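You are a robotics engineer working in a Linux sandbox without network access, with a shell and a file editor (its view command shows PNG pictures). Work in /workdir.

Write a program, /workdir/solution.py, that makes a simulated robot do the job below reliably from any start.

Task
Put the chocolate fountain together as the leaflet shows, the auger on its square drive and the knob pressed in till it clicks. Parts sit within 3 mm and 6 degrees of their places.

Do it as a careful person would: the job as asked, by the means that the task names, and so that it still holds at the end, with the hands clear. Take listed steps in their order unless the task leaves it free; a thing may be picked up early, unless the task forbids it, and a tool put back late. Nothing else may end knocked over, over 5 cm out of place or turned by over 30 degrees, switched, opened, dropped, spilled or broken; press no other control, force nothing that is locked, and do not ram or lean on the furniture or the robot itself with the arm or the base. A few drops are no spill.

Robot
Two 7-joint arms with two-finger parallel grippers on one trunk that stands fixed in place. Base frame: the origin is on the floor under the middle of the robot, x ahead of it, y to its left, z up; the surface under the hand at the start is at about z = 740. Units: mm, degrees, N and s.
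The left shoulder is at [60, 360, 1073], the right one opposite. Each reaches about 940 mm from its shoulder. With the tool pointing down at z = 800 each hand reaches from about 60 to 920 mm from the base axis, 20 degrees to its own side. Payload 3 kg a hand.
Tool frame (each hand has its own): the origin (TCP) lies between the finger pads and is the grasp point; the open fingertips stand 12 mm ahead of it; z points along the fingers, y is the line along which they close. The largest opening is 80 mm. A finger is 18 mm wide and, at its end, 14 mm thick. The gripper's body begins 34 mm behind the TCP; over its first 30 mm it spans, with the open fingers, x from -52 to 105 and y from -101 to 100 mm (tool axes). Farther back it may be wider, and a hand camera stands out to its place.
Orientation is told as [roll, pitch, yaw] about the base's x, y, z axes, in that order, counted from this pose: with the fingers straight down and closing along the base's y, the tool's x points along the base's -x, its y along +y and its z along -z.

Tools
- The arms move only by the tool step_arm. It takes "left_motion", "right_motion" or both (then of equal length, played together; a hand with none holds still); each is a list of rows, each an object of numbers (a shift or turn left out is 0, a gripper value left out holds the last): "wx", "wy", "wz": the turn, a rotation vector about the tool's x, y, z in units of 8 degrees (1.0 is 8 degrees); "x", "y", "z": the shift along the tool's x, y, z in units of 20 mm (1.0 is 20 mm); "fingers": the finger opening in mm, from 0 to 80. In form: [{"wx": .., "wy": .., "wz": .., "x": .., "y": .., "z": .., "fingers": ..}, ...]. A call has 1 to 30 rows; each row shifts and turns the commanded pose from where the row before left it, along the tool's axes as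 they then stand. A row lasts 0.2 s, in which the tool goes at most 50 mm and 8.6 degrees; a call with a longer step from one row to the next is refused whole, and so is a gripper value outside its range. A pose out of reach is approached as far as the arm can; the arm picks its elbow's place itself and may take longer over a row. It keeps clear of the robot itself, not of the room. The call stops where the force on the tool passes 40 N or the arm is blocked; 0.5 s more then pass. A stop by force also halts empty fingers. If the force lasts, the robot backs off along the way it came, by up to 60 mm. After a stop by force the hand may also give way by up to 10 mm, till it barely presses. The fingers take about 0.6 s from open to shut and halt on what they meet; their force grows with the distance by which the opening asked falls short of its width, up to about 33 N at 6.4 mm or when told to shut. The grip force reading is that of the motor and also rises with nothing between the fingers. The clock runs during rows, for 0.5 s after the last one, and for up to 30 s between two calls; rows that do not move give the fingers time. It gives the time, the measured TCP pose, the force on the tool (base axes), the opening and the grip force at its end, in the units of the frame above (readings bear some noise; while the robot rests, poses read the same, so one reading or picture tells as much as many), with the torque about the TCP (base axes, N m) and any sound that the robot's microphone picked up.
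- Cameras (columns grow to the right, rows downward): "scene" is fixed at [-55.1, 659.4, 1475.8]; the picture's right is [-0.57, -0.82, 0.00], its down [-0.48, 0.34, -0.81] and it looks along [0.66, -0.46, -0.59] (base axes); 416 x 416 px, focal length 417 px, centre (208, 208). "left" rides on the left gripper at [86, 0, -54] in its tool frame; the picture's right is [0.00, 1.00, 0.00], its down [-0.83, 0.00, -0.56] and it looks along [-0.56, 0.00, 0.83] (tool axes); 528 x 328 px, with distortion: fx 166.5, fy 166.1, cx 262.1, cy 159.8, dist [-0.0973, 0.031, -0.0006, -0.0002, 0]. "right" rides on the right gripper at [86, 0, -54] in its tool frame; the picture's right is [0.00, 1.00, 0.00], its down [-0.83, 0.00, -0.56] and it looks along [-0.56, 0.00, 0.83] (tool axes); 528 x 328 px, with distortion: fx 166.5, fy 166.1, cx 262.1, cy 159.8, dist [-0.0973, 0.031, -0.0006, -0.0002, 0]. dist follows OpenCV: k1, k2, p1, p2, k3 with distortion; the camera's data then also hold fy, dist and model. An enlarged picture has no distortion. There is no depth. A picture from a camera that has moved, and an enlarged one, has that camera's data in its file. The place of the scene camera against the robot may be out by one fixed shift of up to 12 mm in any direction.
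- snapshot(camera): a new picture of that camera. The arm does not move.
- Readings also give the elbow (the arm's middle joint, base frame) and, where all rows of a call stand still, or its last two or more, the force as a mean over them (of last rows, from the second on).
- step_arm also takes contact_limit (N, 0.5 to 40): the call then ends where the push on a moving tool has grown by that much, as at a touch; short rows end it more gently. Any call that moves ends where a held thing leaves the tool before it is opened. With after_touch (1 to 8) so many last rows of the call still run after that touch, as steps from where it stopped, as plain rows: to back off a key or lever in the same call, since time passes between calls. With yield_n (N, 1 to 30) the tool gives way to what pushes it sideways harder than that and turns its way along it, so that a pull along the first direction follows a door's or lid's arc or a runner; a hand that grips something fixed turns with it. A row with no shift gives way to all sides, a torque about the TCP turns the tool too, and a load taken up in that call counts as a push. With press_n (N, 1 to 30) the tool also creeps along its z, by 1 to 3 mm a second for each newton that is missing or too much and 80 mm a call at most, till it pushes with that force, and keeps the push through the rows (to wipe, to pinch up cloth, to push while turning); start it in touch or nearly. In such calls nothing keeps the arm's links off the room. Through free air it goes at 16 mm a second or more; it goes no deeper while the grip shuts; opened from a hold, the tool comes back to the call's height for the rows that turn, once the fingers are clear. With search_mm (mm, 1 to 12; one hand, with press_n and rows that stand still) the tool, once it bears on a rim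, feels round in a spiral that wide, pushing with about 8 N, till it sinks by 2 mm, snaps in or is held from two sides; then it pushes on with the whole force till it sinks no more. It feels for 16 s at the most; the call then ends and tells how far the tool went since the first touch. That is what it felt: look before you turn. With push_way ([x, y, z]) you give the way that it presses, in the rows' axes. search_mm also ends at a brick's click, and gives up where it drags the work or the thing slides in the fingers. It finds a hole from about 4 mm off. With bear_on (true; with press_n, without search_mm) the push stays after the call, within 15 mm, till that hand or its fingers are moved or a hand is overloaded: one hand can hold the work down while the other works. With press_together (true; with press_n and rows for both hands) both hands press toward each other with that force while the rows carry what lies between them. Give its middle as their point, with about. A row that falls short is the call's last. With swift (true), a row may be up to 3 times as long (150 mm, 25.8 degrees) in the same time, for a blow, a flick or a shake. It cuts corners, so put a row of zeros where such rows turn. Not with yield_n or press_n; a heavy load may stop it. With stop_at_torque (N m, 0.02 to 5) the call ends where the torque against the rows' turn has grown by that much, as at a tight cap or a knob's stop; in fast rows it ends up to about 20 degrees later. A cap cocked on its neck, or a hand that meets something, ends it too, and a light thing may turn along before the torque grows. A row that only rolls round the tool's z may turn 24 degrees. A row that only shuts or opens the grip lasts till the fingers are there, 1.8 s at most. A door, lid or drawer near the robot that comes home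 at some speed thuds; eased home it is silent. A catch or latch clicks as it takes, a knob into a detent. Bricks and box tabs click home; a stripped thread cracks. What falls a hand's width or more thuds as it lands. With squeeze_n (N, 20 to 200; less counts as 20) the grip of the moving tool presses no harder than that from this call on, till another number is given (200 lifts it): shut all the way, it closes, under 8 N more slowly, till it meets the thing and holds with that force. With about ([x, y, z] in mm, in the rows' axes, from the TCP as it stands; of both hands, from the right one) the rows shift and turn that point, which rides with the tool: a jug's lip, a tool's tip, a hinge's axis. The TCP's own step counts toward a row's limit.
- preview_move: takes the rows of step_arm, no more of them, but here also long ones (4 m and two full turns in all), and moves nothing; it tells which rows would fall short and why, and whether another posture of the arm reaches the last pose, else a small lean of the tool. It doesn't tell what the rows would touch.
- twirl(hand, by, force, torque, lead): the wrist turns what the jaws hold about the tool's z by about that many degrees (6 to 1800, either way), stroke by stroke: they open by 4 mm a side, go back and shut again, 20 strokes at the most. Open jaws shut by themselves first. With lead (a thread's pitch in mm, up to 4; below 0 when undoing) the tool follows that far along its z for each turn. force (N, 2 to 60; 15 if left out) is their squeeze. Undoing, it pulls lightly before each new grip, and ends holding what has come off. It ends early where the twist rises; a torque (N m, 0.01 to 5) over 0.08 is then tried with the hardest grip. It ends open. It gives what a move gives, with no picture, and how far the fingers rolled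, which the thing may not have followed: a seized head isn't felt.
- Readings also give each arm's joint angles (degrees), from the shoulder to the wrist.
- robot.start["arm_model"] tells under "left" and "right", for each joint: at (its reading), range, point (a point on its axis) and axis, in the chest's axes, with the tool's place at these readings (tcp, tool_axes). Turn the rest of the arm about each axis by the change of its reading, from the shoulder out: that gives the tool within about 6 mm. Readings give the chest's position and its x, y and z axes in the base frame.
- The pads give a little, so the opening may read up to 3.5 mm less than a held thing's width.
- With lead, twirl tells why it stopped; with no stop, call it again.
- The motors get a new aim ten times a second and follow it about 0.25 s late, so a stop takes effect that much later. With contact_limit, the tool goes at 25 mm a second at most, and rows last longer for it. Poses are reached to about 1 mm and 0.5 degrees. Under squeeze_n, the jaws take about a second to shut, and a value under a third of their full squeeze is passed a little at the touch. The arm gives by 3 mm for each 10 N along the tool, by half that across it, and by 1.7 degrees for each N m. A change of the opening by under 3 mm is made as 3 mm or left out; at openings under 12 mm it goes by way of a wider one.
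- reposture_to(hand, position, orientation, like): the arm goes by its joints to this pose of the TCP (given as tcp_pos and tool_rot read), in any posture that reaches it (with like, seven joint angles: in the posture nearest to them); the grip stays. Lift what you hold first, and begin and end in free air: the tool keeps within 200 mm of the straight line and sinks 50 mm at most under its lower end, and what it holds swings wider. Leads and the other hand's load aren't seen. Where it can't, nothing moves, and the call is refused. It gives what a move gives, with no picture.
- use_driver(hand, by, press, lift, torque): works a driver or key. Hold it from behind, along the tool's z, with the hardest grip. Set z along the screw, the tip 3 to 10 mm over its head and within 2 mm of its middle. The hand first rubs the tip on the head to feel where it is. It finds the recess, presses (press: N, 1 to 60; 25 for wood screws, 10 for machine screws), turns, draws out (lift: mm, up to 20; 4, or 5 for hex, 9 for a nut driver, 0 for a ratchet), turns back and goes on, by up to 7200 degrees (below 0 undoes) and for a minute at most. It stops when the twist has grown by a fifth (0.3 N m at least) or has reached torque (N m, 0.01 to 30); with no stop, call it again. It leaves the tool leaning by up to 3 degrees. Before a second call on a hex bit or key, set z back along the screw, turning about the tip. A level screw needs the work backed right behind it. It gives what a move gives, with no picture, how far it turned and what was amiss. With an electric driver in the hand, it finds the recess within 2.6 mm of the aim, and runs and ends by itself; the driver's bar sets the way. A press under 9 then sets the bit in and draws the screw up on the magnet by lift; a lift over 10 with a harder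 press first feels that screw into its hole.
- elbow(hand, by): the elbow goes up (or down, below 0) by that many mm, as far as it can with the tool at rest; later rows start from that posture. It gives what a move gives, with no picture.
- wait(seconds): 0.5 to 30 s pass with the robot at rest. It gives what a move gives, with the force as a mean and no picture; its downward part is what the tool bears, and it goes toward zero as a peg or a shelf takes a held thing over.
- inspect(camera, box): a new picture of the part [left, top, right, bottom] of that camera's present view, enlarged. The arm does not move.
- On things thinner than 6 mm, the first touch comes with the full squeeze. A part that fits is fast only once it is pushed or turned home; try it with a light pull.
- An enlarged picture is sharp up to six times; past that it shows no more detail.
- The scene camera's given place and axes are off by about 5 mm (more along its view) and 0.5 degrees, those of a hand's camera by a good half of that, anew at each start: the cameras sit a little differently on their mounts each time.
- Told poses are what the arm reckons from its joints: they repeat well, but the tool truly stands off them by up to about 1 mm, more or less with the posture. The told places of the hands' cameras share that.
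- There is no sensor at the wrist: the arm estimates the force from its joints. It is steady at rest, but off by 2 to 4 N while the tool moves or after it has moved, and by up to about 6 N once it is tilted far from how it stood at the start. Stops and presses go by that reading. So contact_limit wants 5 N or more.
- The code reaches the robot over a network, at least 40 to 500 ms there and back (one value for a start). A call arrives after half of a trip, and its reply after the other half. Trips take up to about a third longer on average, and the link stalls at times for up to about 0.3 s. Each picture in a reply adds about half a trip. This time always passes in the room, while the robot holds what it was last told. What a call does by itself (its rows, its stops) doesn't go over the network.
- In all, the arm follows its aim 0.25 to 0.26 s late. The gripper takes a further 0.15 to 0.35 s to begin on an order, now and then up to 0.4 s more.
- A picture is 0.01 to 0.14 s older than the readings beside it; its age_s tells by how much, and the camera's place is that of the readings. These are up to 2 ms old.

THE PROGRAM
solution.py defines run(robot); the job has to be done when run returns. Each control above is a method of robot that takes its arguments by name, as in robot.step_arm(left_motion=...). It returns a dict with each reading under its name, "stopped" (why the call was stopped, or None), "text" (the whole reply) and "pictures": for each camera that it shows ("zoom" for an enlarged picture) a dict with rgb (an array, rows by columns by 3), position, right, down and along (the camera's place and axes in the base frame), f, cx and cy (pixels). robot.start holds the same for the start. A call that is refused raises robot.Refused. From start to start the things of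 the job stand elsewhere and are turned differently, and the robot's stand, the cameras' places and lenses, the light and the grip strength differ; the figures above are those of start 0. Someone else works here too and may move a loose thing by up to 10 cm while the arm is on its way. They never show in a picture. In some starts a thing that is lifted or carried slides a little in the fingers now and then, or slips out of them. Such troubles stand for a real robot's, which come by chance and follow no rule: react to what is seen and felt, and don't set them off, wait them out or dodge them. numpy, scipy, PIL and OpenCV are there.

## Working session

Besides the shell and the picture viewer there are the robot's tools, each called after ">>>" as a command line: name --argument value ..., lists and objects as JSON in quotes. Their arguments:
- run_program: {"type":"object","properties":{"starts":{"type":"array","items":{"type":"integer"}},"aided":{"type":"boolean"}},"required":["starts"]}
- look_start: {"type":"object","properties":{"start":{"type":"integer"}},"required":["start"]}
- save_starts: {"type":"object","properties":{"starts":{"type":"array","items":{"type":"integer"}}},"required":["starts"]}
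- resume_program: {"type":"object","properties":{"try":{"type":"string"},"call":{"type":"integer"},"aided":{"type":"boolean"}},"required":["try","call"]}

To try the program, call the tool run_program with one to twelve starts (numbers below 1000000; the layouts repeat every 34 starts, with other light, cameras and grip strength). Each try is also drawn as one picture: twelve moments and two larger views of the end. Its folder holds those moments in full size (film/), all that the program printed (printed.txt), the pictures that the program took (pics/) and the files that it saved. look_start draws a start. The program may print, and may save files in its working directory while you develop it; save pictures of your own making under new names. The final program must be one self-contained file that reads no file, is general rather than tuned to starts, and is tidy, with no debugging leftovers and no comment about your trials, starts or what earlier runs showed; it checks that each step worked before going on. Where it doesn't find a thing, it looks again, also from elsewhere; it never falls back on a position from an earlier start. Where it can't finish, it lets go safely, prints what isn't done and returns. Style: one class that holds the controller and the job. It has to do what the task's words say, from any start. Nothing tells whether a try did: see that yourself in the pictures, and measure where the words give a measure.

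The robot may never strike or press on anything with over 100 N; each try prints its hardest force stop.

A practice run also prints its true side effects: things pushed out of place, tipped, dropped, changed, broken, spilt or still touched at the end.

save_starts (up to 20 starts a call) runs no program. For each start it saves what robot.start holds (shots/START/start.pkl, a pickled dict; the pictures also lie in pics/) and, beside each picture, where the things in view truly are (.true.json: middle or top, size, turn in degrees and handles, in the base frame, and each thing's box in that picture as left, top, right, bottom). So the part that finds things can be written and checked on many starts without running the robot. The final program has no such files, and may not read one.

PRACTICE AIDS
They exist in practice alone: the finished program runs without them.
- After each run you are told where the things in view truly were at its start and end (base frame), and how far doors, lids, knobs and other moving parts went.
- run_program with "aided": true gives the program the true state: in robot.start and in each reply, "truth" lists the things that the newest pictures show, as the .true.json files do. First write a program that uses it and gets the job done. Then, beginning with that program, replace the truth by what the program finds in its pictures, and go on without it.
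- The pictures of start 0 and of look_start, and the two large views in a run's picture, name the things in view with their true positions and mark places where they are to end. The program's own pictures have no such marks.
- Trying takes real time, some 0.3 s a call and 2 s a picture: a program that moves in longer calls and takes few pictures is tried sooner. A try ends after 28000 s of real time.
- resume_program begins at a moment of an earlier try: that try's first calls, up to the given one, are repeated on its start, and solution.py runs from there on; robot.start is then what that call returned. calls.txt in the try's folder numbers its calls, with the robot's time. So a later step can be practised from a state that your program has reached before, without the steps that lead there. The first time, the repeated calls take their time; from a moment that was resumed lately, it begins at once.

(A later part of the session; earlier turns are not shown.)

```bash
cd /workdir && awk '/PLAN knob/{f=1} f' runs/028_start86/log.txt | grep -vE "^>>|seek knob . q0\.[0-5]" | sed -E 's/ J \[.*dE \[[^]]*\]//; s/ d \[[^]]*\] truth/ truth/' | awk '{n++} n<48' | cut -c1-150
```

```text
PLAN knob left [794.9 402.3 757.    0.    0.   38.5] merit 7 gap 5 22
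   #245 t416 l n3 [794.4 403.8 822.9] [ 0.1 -0.2 39.2] F [0.4 0.9 0. ] w 40.0  
   #246 t418 l n4 [794.8 402.3 786.2] [ 0.2  0.  38.3] F [1.7 0.4 0.1] w 40.0  
  #247 seek knob l q0.96 [807.9 412.6 750.9] lean 90.0 yaw 38.5 truth d[ 0.6 -0.5 -0.1] yaw 38.0 tilt 90 0.6s
   #248 t421 l n9 [795.  402.4 757.6] [ 0.2  0.  38.3] F [1.  0.  0.2] w 40.0 {'contact_limit': 8} 
   #249 t423 l n3 [795.  402.4 757.8] [ 0.2  0.  38.8] F [0.9 0.1 0.1] w 20.5  
   #250 t425 l n6 [794.7 402.4 797.6] [ 0.2  0.  38.8] F [ 0.5  0.2 -0.4] w 20.5  
   #251 t436 l n19 [640.4 197.6 808.7] [  0.1  -0.4 -81.3] F [ 0.2 -0.3  0.3] w 20.5  
   #252 t437 l n3 [641.5 197.1 783.5] [  0.3   0.2 -81.3] F [ 0.5  0.2 -0.3] w 20.5  
   #253 t440 l n13 [640.2 197.4 758.2] [  0.3   0.3 -81.2] F [-0.1  1.1 -0.5] w 20.5 {'contact_limit': 6} STOP stopped in row 11  the force on the too
   #254 t442 l n3 [640.2 197.4 758.2] [  0.2   0.3 -81.2] F [ 0.   1.  -0.8] w 32.6  
   #255 t443 l n4 [640.4 197.7 803.3] [  0.2   0.3 -81.2] F [ 0.1  0.7 -1.6] w 32.6  
   #256 t445 l n3 [640.4 197.6 803.2] [  0.2   0.3 -81.2] F [ 0.1  0.7 -1.6] w 79.9  
   #257 t450 l n18 [638.9 208.2 813.1] [ 0.1 23.3 11.3] F [ 0.1 -0.5  0.1] w 79.9  
   #258 t454 l n17 [637.2 218.  821.6] [-0.3 45.  98.3] F [-0.5 -3.6  0.8] w 79.9  
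  #259 seek knob l q0.63 [653.1 184.2 751. ] lean 90.0 yaw -81.4 truth d[-0.8  0.5 -0. ] yaw 9.0 tilt 90 1.3s
   #260 t457 l n2 [647.5 220.8 821.2] [-0.2 45.  98.3] F [-0.7 -2.8  1.1] w 79.9  
  #261 seek knob l q0.66 [653.6 184.3 751. ] lean 90.0 yaw -81.3 truth d[-0.3  0.5 -0. ] yaw 9.0 tilt 90 1.2s
PLAN knob left [648.  221.1 756.8  -0.   45.   98.7] merit 30 gap 16 22
   #262 t460 l n3 [647.6 220.9 821.3] [ 0.3 45.3 98.7] F [-0.3 -2.7  1.1] w 40.0  
   #263 t462 l n4 [648.3 221.7 787.5] [-0.1 45.  98.8] F [-0.6 -2.6  0.2] w 40.0  
  #264 seek knob l q0.74 [653.5 184.3 751. ] lean 90.0 yaw -81.5 truth d[-0.4  0.6  0. ] yaw 9.0 tilt 90 0.5s
   #265 t465 l n9 [648.4 220.6 756.1] [-0.1 45.  98.3] F [-0.4 -3.2  0.1] w 40.0 {'contact_limit': 8} 
   #266 t466 l n3 [648.3 220.6 756.1] [-0.1 45.  98.3] F [-0.3 -3.1  0.2] w 20.5  
   #267 t468 l n6 [648.3 221.  796.4] [-0.1 45.  98.3] F [-0.5 -2.5 -0.2] w 20.5  
  #268 seek knob l q1.00 [654.  185.  790.9] lean 89.0 yaw -81.3 truth d[-1.   0.3  0.3] yaw 9.0 tilt 90 0.4s
   #269 t472 l n10 [ 648.4  220.  1063.8] [-0.1 45.  98. ] F [ 0.1 -1.7 -0.6] w 20.5  
   #270 t475 l n21 [ 642.2  157.1 1062.6] [ 0.2 19.4 43.4] F [ 0.3 -0.3 -0.1] w 0.0  STOP stopped in row 12  the held thing left the tool; the command
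   #271 t477 l n3 [ 642.3  157.6 1062.6] [ 0.2 19.4 43.5] F [ 0.6 -0.2 -0.1] w 32.0  
   #272 t478 l n4 [ 641.7  157.2 1108.1] [ 0.2 19.3 43.5] F [-0.5  0.3 -0.1] w 32.0  
   #273 t480 l n3 [ 641.6  157.  1108. ] [ 0.2 19.4 43.5] F [-0.4  0.4 -0.3] w 79.9  
!! put the knob slipped out of the fingers
   #274 t482 l n2 [ 641.6  157.  1108. ] [ 0.2 19.4 43.5] F [-0.5  0.4 -0.2] w 79.9  
  #278 seek knob l q0.72 [847.1 309.7 751. ] lean 90.0 yaw 43.2 truth d[-1.1 -0.7 -0. ] yaw 134.0 tilt 90 0.8s
   #279 t494 l n10 [824.4 293.8 823.1] [-7.7  0.1 13. ] F [ 0.4 -0.1 -0.5] w 79.9  
  #280 seek knob l q0.72 [848.3 309.7 751. ] lean 90.0 yaw 44.1 truth d[ 0.3 -0.9 -0. ] yaw 134.0 tilt 90 1.7s
PLAN knob left [825.6 293.5 758.8  -8.    0.   14.1] merit -8 gap 6 32
   #281 t497 l n3 [824.5 293.6 823.6] [-8.1 -0.3 13. ] F [ 0.4 -0.6 -0.3] w 50.0  
   #282 t499 l n4 [825.7 293.1 788.3] [-8.1  0.5 14.2] F [ 0.4  0.  -1.1] w 50.0  
  #283 seek knob l q0.94 [848.  309.7 751. ] lean 90.0 yaw 43.4 truth d[-0.2 -0.7  0. ] yaw 134.0 tilt 90 0.7s
   #284 t502 l n9 [825.3 293.7 759.9] [-7.6 -0.2 13.2] F [-0.1  0.1 -0.5] w 50.0 {'contact_limit': 8} 
MOVED leaflet [945.0, 282.0, 873.0] -> [964.0, 277.0, 873.0] last seen at call 284 now 285
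   #285 t504 l n3 [825.2 293.7 759.9] [-7.6 -0.2 13.2] F [ 0.2  0.2 -0.6] w 20.5  
   #286 t506 l n6 [825.3 293.8 798.4] [-7.6 -0.3 13.2] F [ 0.1 -0.2 -0.2] w 0.0  STOP stopped in row 5 (the held thing left the tool; the commanded p
   #287 t508 l n3 [825.3 293.8 798.2] [-7.6 -0.3 13.2] F [ 0.3 -0.1 -0.5] w 32.0  
   #288 t509 l n4 [825.  293.5 843.5] [-7.6 -0.3 13.2] F [ 1.   1.  -0.6] w 32.0  
   #289 t511 l n3 [825.  293.4 843.5] [-7.6 -0.3 13.2] F [ 1.   0.9 -0.7] w 79.7  
```

```bash
cd /workdir; ls; wc -l src/*.py; cat build.sh; cat src/a_head.py src/b_geom.py
```

```text
build.sh
cal0.npy
cal0.py
dbg.py
e1.py
e2.py
e3.py
e4.py
ed.py
elb.py
elb2.py
fk.py
lay.py
layouts.txt
lg.sh
lib0.py
m1.py
m2.py
m3.py
m4.py
m5.py
m_all.py
m_emu.py
m_emu2.py
m_emu3.py
meas.py
mk.sh
mkres.py
mock.py
mont.py
off.py
ov.py
pics
qs.py
runs
shots
show.py
slips.py
sm.sh
solution.py
src
start0
t_all.py
t_aug.py
t_cr.py
t_cr2.py
t_cr3.py
t_cr4.py
t_cr5.py
t_exp.py
t_fall.py
t_fit.py
t_id.py
t_k.py
t_k2.py
t_knob.py
t_knob2.py
t_knob3.py
t_leaf.py
t_perch.py
t_plan.py
t_refit.py
t_route.py
t_shift.py
t_sunk.py
t_sweep.py
t_top.py
t_tub.py
t_var.py
t_why.py
vis0.py
  286 src/a_head.py
  123 src/b_geom.py
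  265 src/c_vis.py
  175 src/d_mot.py
  250 src/e_look.py
  127 src/f_plan.py
  197 src/g_job.py
   79 src/h_top.py
 1502 total
#!/bin/bash
# usage: build.sh [mainfile]  (dev build with logging)
cd /workdir; cat src/*.py dbg.py ${1:-m_all.py} > solution.py; python3 -c "import ast;ast.parse(open('solution.py').read())"
"""Put the chocolate fountain together with two arms and their hand cameras.

Each part is found by matching its known outline to the pictures, taken by a grip that clears its
neighbours, measured again in the fingers, lowered onto the fountain by feel and checked by eye.
Units are mm, degrees and N. A pose is [x, y, z, roll, pitch, yaw]; a frame is a 4 x 4 matrix.
"""
import itertools

import cv2
import numpy as np
from scipy.optimize import least_squares
from scipy.sparse.csgraph import dijkstra
from scipy.spatial.transform import Rotation

TABLE = 740.0
SIDE = {"left": 1, "right": -1}
OTHER = {"left": "right", "right": "left"}
DOWN = np.diag([-1.0, 1.0, -1.0, 1.0])
UP = np.array([0.0, 0.0, 1.0])
GRIP = np.array([[-1, 0, 0, 0], [0, 1, 0, 0], [0, 0, -1, 6], [0, 0, 0, 1.0]])  # the tool, from its pads' middle
PARK = {hand: np.array([340.0, 470 * side, 1080, 0, 0, 0]) for hand, side in SIDE.items()}
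OPEN = 80.0
RELEASE = 10.0  # how much wider than a part the fingers open to let it go
LOOK = 65.0  # height over a grip from which the thing is measured
HOVER = 22.0  # height over the fountain at which a part is lined up
STAND = 22.0  # height of the auger's foot on its stand
STRAY = 100.0  # how far a thing may be from where it was last seen
SURE = 0.58  # the share of its edges that a thing has to show to count as found
PITCHES = (0, -12, -24, -33, -39, -50, 15, 30, 42, 55)
LEVELS = (0, 20, 50, 80)  # heights at which a fallen part may rest on other things
RIGHTING = (45, 55)  # pitches from which the wrist can stand a lying part up
PARK_JOINTS = [0, -47, 0, 158, 0, 70, 0]

# The forearm as balls, the elbow first: share of the way from the wrist, offset along its hinge, radius.
FOREARM = np.array([(share, 0, 68) for share in np.linspace(1, 0, 9)]
                   + [(0, 45, 60), (0, 85, 58), (0.2, 75, 52), (0.35, 60, 52), (0.5, 30, 65)])

# How the colour changes across an edge, going outward, as weights on red, green and blue.
ANY = (0, 0, 0)
DARK_IN = (0.33, 0.33, 0.33)
BRIGHT_IN = (-0.33, -0.33, -0.33)
RED_IN = (-1, 1, 0)
RED_OUT = (1, -1, 0)
WOOD_IN = (-0.7, 0, 0.7)


def tier_shape(bore, rim):
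    collar = bore + 3.5
    return dict(
        profile=[(bore, 16), (bore + 6, 0), (rim, 0), (rim - 1, 3), (0.6 * rim + 0.4 * collar, 13),
                 (collar, 19), (collar, 32), (bore, 32)],
        rings=[(bore, 32, DARK_IN), (collar, 32, ANY), (collar, 19, ANY), (rim, 0.5, ANY)],
        walls=[(collar, 19, 32, ANY)],
        marks=[(bore, 32, DARK_IN), (bore, 32, DARK_IN), (rim - 4, 5, BRIGHT_IN)])


def stand_shape(half, height):
    return dict(profile=[(0, 0), (half, 0), (half, height), (0, height)], square=True,
                squares=[(half, height, ANY), (half, 0, ANY)], silhouette=WOOD_IN, marks=[(1.12 * half, height - 4, WOOD_IN)],
                blur=5, turns=range(0, 90, 3))


# Things in their own frames. profile: (radius, height) corners of the solid. rings, squares: level
# edges (radius, height, colour). under: rings that are clear only from below. walls: cylinders
# (radius, bottom, top, colour) whose sides show. flight: a helix (radius, top, lead). marks: rings
# that still show in a wide picture. turns: the yaws that look different. enough: the share of its
# edges that a fit has to meet.
SHAPES = {
    "base": dict(
        profile=[(0, 0), (78, 0), (78, 35), (70, 50), (50.2, 50), (50.2, 58), (48, 58), (46, 54),
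                 (46, 50), (4, 50), (4, 74), (2, 77), (0, 77)],
        rings=[(48.0, 58, DARK_IN), (50.2, 58, RED_OUT)],
        marks=[(76, 40, RED_IN), (52, 54, RED_OUT), (45, 54, RED_IN)]),
    "drive": dict(
        profile=[(0, 50), (4, 50), (4, 74), (2.5, 77), (0, 77)], square=True,
        squares=[(2.5, 77, ANY), (4, 74, ANY)], turns=range(0, 90, 4)),
    "basin": dict(
        profile=[(7.4, 0), (46, 0), (48, 9), (88.2, 28), (88.2, 34), (85.2, 34), (84, 30),
                 (42, 11.5), (42, 4), (29.6, 4), (29.6, 26), (27.8, 26), (26, 22), (26, 4), (7.4, 4)],
        rings=[(88.2, 34, ANY), (85.2, 34, ANY), (29.6, 26, ANY), (7.4, 4, ANY), (42, 11.5, ANY)],
        marks=[(88, 34, BRIGHT_IN), (88, 34, ANY), (42, 11.5, ANY)]),
    "auger stand": dict(stand_shape(40, 22), hull=[(0, 0), (40, 0), (40, 22), (5, 22), (5, 42), (0, 42)]),
    "knob stand": stand_shape(30, 20),
    "auger": dict(
        profile=[(0, 0), (10, 0), (10, 30), (4.5, 30), (4.5, 146.5), (2, 150), (0, 150)],
        hull=[(0, 0), (10, 0), (10, 136), (4.5, 136), (4.5, 150), (0, 150)],
        rings=[(10, 0, ANY), (4.5, 147, ANY), (2, 150.5, ANY)],
        walls=[(10, 0, 30, ANY), (4.5, 138, 147, ANY)], flight=(10.25, 135.6, 15),
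        turns=range(0, 360, 90), enough=0.4),
    "column": dict(
        profile=[(11, 0), (25.5, 0), (25.5, 57), (22.5, 57), (22.5, 94), (19.5, 94), (19.5, 131),
                 (16.5, 131), (16.5, 167), (15.5, 168), (11, 168)],
        rings=[(11.1, 168, DARK_IN), (16.5, 167, ANY), (19.5, 130, ANY), (22.5, 93, ANY),
               (25.5, 56.8, ANY), (25.5, 0, ANY)],
        walls=[(16.5, 131, 167, ANY), (19.5, 94, 130, ANY), (22.5, 57, 93, ANY), (25.5, 0, 57, ANY)],
        marks=[(11, 168, DARK_IN), (17, 168, BRIGHT_IN)], blur=1),
    "large tier": tier_shape(23, 68),
    "middle tier": tier_shape(20, 56),
    "small tier": tier_shape(17, 44),
    "crown": dict(
        profile=[(17.2, 2.5), (18.8, 0), (20.4, 0), (20.4, 11), (28.1, 18.5), (28.1, 27), (25, 27), (25, 19),
                 (18.2, 12.8), (6.6, 12.8), (5.8, 9.8), (17.2, 9.8)],
        rings=[(28.1, 27, ANY), (25, 27, ANY), (6.6, 12.8, ANY), (18.2, 12.8, ANY), (20.4, 0.3, ANY)],
        under=[(28.1, 18.5, ANY), (5.8, 9.8, ANY)],
        marks=[(28, 27, BRIGHT_IN), (28, 27, BRIGHT_IN), (7, 12.8, DARK_IN)]),
    "knob": dict(
        profile=[(0, 0), (4.7, 0), (5.7, 1.2), (5.7, 9), (11, 9), (11, 35), (6, 39), (0, 39)],
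        rings=[(4.7, 0, ANY), (5.7, 1.2, ANY), (11, 9, ANY), (11, 35, ANY), (6, 39, ANY)],
        walls=[(5.7, 1.2, 9, ANY), (11, 9, 35, ANY)], silhouette=ANY, enough=0.45),
    "tub": dict(profile=[(0, 0), (50, 0), (53, 98), (57, 98), (57, 110), (0, 110)],
                rings=[(57, 110, ANY), (57, 98, ANY)], silhouette=RED_IN, marks=[(56, 106, RED_IN)]),
}

# Parts on their sides. tilt: how far they lean. marks: their outline, or their sides, so long.
# hold: where along it the fingers take it. shifts: the places, skews and rolls of other grips.
ACROSS = [*range(-6, 7, 2), *range(174, 187, 2)]
LYING = {
    "knob": dict(tilt=90, marks=[(13, 11, DARK_IN)], blur=2.5, turns=range(0, 360, 6), hold=33,
                 shifts=((16, 23, 30), range(-180, 180, 15), (0, -8, 8))),
    "auger": dict(tilt=90, marks=[(9, 10, BRIGHT_IN)], blur=2.5, length=130, turns=ACROSS, hold=122,
                  shifts=((10, 40, 70, 100, 128), (0, 180), (0, -8, 8))),
    "column": dict(tilt=94.6, marks=[(22, 23, ANY)], blur=3, length=150, turns=ACROSS, hold=149,
                   shifts=((15, 45, 75, 112, 149), (0, 180), (0, -8, 8))),
    "crown": dict(tilt=67, marks=[(25, 24, BRIGHT_IN)], blur=3, turns=range(0, 360, 10), hold=23,
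                  shifts=((23,), (0, 180), (0, -8, 8))),
}
UPSET_CROWN = dict(tip=16, width=41)  # how the fingers take the crown when it is upside down

# The leaflet's steps. onto: what the part is aimed at. seat: its foot's height over the table when
# home. entry: that height where it first meets the fountain. tip: how low the fingertips take it.
STEPS = {
    "basin": dict(onto="base", seat=50, entry=77, tip=17.3, width=59, spares=[8], pitches=(0, -10, 10)),
    "auger": dict(onto="drive", seat=54, entry=77, tip=112, width=20, pitches=PITCHES[:-2],
                  spares=[18, 9], twists=(0, 12, -12, 25, -25)),
    "column": dict(onto="basin", seat=54, entry=204, tip=140, width=33, pitches=PITCHES[:-2],
                   spares=[18, 9]),
    "large tier": dict(onto="column", seat=94, entry=222, tip=21, width=53, slides=70),
    "middle tier": dict(onto="column", seat=131.3, entry=222, tip=21, width=47, slides=35),
    "small tier": dict(onto="column", seat=168, entry=222, tip=21, width=41, slides=5),
    "crown": dict(onto="column", seat=212.7, entry=222, tip=14, width=56),
    "knob": dict(onto="crown", seat=217, entry=240, width=22, slides=2, spares=[18, 9], swings=(0, 5, -5, 10, -10)),
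}
TIERS = ("large tier", "middle tier", "small tier")
SOUGHT = ("base", "basin", "auger stand", "knob stand", "crown", "large tier", "middle tier",
          "small tier", "column", "tub", "knob")
LEAFLET_HALF, LEAFLET_TOP, LEAFLET_LEAN, WALL_BEHIND = 210.0, 265.0, np.radians(30), 200.0
CELL, PAD = 0.25, 110.0


def frame_at(point, yaw=0.0, pitch=0.0, roll=0.0):
    frame = np.eye(4)
    frame[:3, :3] = Rotation.from_euler("xyz", [roll, pitch, yaw], degrees=True).as_matrix()
    frame[:3, 3] = point
    return frame


def tool_frames(poses):
    poses = np.atleast_2d(poses)
    frames = np.tile(np.eye(4), (len(poses), 1, 1))
    frames[:, :3, :3] = Rotation.from_euler("xyz", poses[:, 3:], degrees=True).as_matrix()
    frames[:, :3, 3] = poses[:, :3]
    return frames @ DOWN


def tool_frame(pose):
    return tool_frames(pose)[0]


def carry(frame, points):
    """Points given in a frame (or in each of a stack of frames), in the frame's parent."""
    origin = frame[:3, 3] if frame.ndim == 2 else frame[:, None, :3, 3]
    return np.asarray(points, float) @ np.swapaxes(frame[..., :3, :3], -1, -2) + origin


def local(frame, points):
    return (points - frame[:3, 3]) @ frame[:3, :3]


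def shifted(frame, shift):
    return frame_at(shift) @ frame


def moved(pose, shift):
    return pose + np.r_[shift, 0, 0, 0]


def unit(vectors):
    return vectors / (np.linalg.norm(vectors, axis=-1, keepdims=True) + 1e-9)


def wrap(angle, period=360.0):
    return (angle + period / 2) % period - period / 2


def heading(vector):
    return np.degrees(np.arctan2(vector[..., 1], vector[..., 0]))


def lean(frame):
    return np.degrees(np.arccos(np.clip(frame[2, 2], -1, 1)))


def radius_of(name):
    return max(radius for radius, _ in SHAPES[name]["profile"])


def height_of(name):
    return max(z for _, z in SHAPES[name]["profile"])


def middle_of(name, frame):
    return carry(frame, UP * height_of(name) / 2)


def lies(frame):
    return 45 < lean(frame) <= 135


def upset(frame):
    return lean(frame) > 135


def yaw_of(frame):
    """How a thing is turned; if it lies, the way its foot points."""
    return heading(-frame[:3, 2] if lies(frame) else frame[:3, 0])


def tilts_of(name):
    """The leans at which a thing can rest on the table."""
    return [0] * (name != "knob") + ([LYING[name]["tilt"]] if name in LYING else []) + [180] * (name == "crown")


def resting(name, point, yaw, tilt=0):
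    """A thing's frame on the table, with its middle over the point."""
    frame = frame_at([point[0], point[1], 0], yaw, -tilt) @ frame_at(-height_of(name) / 2 * UP)
    lowest = carry(frame, [(-radius, 0, z) for radius, z in SHAPES[name]["profile"]])[:, 2].min()
    return shifted(frame, (TABLE - lowest) * UP)


def spun(frame, turn):
    """The frame turned about its own z."""
    return frame @ frame_at([0, 0, 0], turn)


def swung(grip, swing):
    """A held thing's frame in the tool's, turned about the line between the pads."""
    return frame_at([0, 0, 6], 0, swing) @ frame_at([0, 0, -6]) @ grip


def tipped(name, frame, yaw, pitch=0.0, roll=0.0):
    """The frame turned about the thing's middle, by angles about the base's axes."""
    middle = middle_of(name, frame)
    return frame_at(middle, yaw, pitch, roll) @ frame_at(-middle) @ frame


def settled(name, frame):
    """The frame laid flat on the table."""
    tilt = min(tilts_of(name), key=lambda rest: abs(rest - lean(frame)))
    flat = resting(name, middle_of(name, frame), heading(-frame[:3, 2]), tilt)
    return spun(flat, heading((np.linalg.inv(flat) @ frame)[:3, 0]))


class Fountain:
    def __init__(self, robot):
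        self.robot = robot
        self.reading = robot.start
        self.yaw = {hand: robot.start[hand + "_tool_rot"][2] for hand in SIDE}
        self.shoulder = {hand: np.add(robot.start["arm_model"][hand]["point"][1],
                                      robot.start["chest position"]) for hand in SIDE}
        self.lens = {hand: robot.start["pictures"][hand] for hand in SIDE}
        self.mount = {hand: np.linalg.inv(self.tool(hand)) @ self.camera_frame(self.lens[hand])
                      for hand in SIDE}
        self.trim = {hand: np.eye(4) for hand in SIDE}
        self.fields = {}
        self.place = {}
        self.lost = set(SOUGHT)
        self.fallen = set()
        self.held = {}
        self.calibrated = set()
        self.leaflet_match = 0.5
        self.turned = {"base": 0}
        self.clicked = False
        self.proof = {}
        self.stack = ["base"]
        self.troubles = np.empty((0, 6))

    # ---- solids and free room ----

    def field(self, name, kind):
        """Signed distance from a thing's profile, on a grid of radius and height."""
        if (name, kind) not in self.fields:
            corners = np.array(SHAPES[name].get(kind, SHAPES[name]["profile"]), float) + [0, PAD]
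            width, height = ((corners.max(0) + PAD) / CELL).astype(int)
            solid = np.zeros((height, width), np.uint8)
            cv2.fillPoly(solid, [np.round(corners / CELL).astype(np.int32)], 1)
            outside, inside = (cv2.distanceTransform(m, cv2.DIST_L2, 5) for m in (1 - solid, solid))
            self.fields[name, kind] = (outside - np.maximum(inside - 1, 0)) * CELL
        return self.fields[name, kind]

    def distance(self, name, frame, points, kind="profile", spread=0.0):
        """Signed distance of the points from a thing that is taken as wider by spread."""
        x, y, z = np.moveaxis(local(frame, points), -1, 0)
        if name == "leaflet":
            front = z * np.sin(LEAFLET_LEAN) - x * np.cos(LEAFLET_LEAN)
            return np.maximum.reduce([front, np.abs(y) - LEAFLET_HALF - 10, z - LEAFLET_TOP]) - spread
        radius = np.maximum(abs(x), abs(y)) if SHAPES[name].get("square") else np.hypot(x, y)
        field = self.field(name, kind)
        rows = np.clip((z + PAD) / CELL + 0.5, 0, field.shape[0] - 1).astype(int)
        return field[rows, np.clip((radius - spread) / CELL + 0.5, 0, field.shape[1] - 1).astype(int)]

    @staticmethod
    def hand_balls(opening):
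        """The gripper and wrist as balls (x, y, z, radius) in the tool frame."""
        half, grid = opening / 2, itertools.product
        balls = [(x, s * (half + y), z, 4) for x, s, y, z in grid((-5, 0, 5), (-1, 1), (4, 10), (8, 2, -4))]
        balls += [(x, s * (half + y), z, 7) for x, s, (y, z) in grid((-4, 4), (-1, 1), ((14, -13), (19, -25)))]
        balls += [(x, y, -44, 10) for x, y in grid((-10, 0, 10), np.linspace(-92, 92, 17))]
        balls += [(0, y, z, 23) for y, z in grid(np.linspace(-82, 82, 7), (-64, -86))]
        balls += [(-38, 0, -64, 19), (-38, 0, -85, 19), (93, 0, -63, 19), (68, 0, -75, 10), (45, 0, -85, 10),
                  (0, 0, -137, 48), (-45, 45, -130, 26), (-45, -45, -130, 26), (0, 0, -195, 56), (0, 0, -245, 52)]
        return np.array(balls, float)

    @staticmethod
    def skin(name, frame):
        """Points spread over a thing's surface."""
        corners = np.array(SHAPES[name].get("hull", SHAPES[name]["profile"]), float)
        points = []
        for a, b in zip(corners, np.roll(corners, 1, 0)):
            for radius, z in np.linspace(a, b, int(np.linalg.norm(b - a) / 18) + 1, endpoint=False):
                turn = np.linspace(0, 2 * np.pi, int(radius / 3) + 4, endpoint=False)
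                points += [(radius * np.cos(t), radius * np.sin(t), z) for t in turn]
        return carry(frame, points)

    def posture(self, hand, poses):
        """The forearm's balls at each pose, with the elbow up, and the slack left to the joints' limits."""
        poses = np.atleast_2d(poses)
        frames, shoulder = tool_frames(poses), self.shoulder[hand]
        along = frames[:, :3, 2]
        flange = frames[:, :3, 3] - 207 * along
        forearm = unit(flange - shoulder)
        for _ in range(4):
            out = unit(forearm - along * (forearm * along).sum(1, keepdims=True))
            wrist = flange - 88 * out
            span = np.linalg.norm(wrist - shoulder, axis=1, keepdims=True)
            line = (wrist - shoulder) / span
            rise = unit(UP - line * line[:, 2:])
            part = np.clip((span ** 2 + 326.6 ** 2 - 392.8 ** 2) / (2 * span), -326.6, 326.6)
            height = np.sqrt(326.6 ** 2 - part ** 2)
            elbow = shoulder + part * line + height * rise
            dip = np.arctan2(height, span - part) + np.radians(12.1)
            forearm = np.cos(dip) * line - np.sin(dip) * rise
        twist = np.degrees(np.arctan2(-(out * frames[:, :3, 1]).sum(1), -(out * frames[:, :3, 0]).sum(1)))
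        rough = poses[:, 5] - heading(wrist - shoulder)
        twist = SIDE[hand] * (rough + wrap(twist - rough))
        bend = np.degrees(np.arccos(np.clip((forearm * along).sum(1), -1, 1)))
        limits = [0.5 * (716 - span[:, 0]), 0.5 * (span[:, 0] - 230), twist + 195, 100 - twist, bend - 12, 150 - bend]
        arms = np.stack([elbow - wrist, SIDE[hand] * np.cross(along, out)], 1)
        return wrist[:, None] + FOREARM[:, :2] @ arms, np.min(limits, axis=0)

    def arm_balls(self, hand, poses, opening):
        forearm, slack = self.posture(hand, poses)
        tool = self.hand_balls(opening)
        return np.hstack([carry(tool_frames(poses), tool[:, :3]), forearm]), np.r_[tool[:, 3], FOREARM[:, 2]], slack

    def room(self, hand, poses, opening=OPEN, load=None, skip=(), floor=0.0, far=None):
        """The gap that arm and load (name, grip) leave at each pose; the joints' limits count as walls.

        The things in skip are left out, and fingers and load may come nearer to the table by floor.
        The other hand is at the pose far, or else parked.
        """
        poses = np.atleast_2d(poses)
        centres, radii, slack = self.arm_balls(hand, poses, opening)
        result, within = 3 + 2 * slack, slack > -15
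        if not within.any():
            return result
        centres = centres[within]
        far_centres, far_radii, _ = self.arm_balls(OTHER[hand], PARK[OTHER[hand]] if far is None else far, OPEN)
        big, far_big = radii > 15, far_radii > 15
        apart = np.linalg.norm(centres[:, big, None] - far_centres[0, far_big], axis=-1)
        gaps = [result[within], (apart - radii[big, None] - far_radii[far_big]).min((1, 2)) - 25]
        if load:
            extra = carry(tool_frames(poses[within]), self.skin(*load))
            centres, radii = np.hstack([centres, extra]), np.r_[radii, np.zeros(extra.shape[1])]
        gaps.append((centres[..., 2] - radii + floor * (radii < 8)).min(1) - TABLE)
        if "leaflet" in self.place:
            gaps.append(self.place["leaflet"][0, 3] + WALL_BEHIND - (centres[..., 0] + radii).max(1))
        gaps += [(self.distance(name, frame, centres, "hull", STRAY * self.astray(name)) - radii).min(1)
                 for name, frame in self.place.items() if name not in skip]
        result[within] = np.min(gaps, axis=0)
        return result

    @staticmethod
    def path(corners, stride=15.0, turn=6.0):
        """Poses along straight legs through the corners, the first corner left out."""
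        legs = []
        for a, b in zip(corners, corners[1:]):
            count = max(np.linalg.norm(b[:3] - a[:3]) / stride, np.abs(b[3:] - a[3:]).sum() / turn, 1)
            legs.append(np.linspace(a, b, int(np.ceil(count)) + 1)[1:])
        return np.vstack(legs)

    def azimuth(self, hand, point):
        return float(heading(np.asarray(point[:3]) - self.shoulder[hand]))

    def pose_for(self, hand, frame):
        """A tool frame as a pose, its yaw within the turn that this wrist can make."""
        angles = Rotation.from_matrix((frame @ DOWN)[:3, :3]).as_euler("xyz", degrees=True)
        middle = self.azimuth(hand, frame[:3, 3]) - 47 * SIDE[hand]
        return np.r_[frame[:3, 3], angles[:2], middle + wrap(angles[2] - middle)]
```

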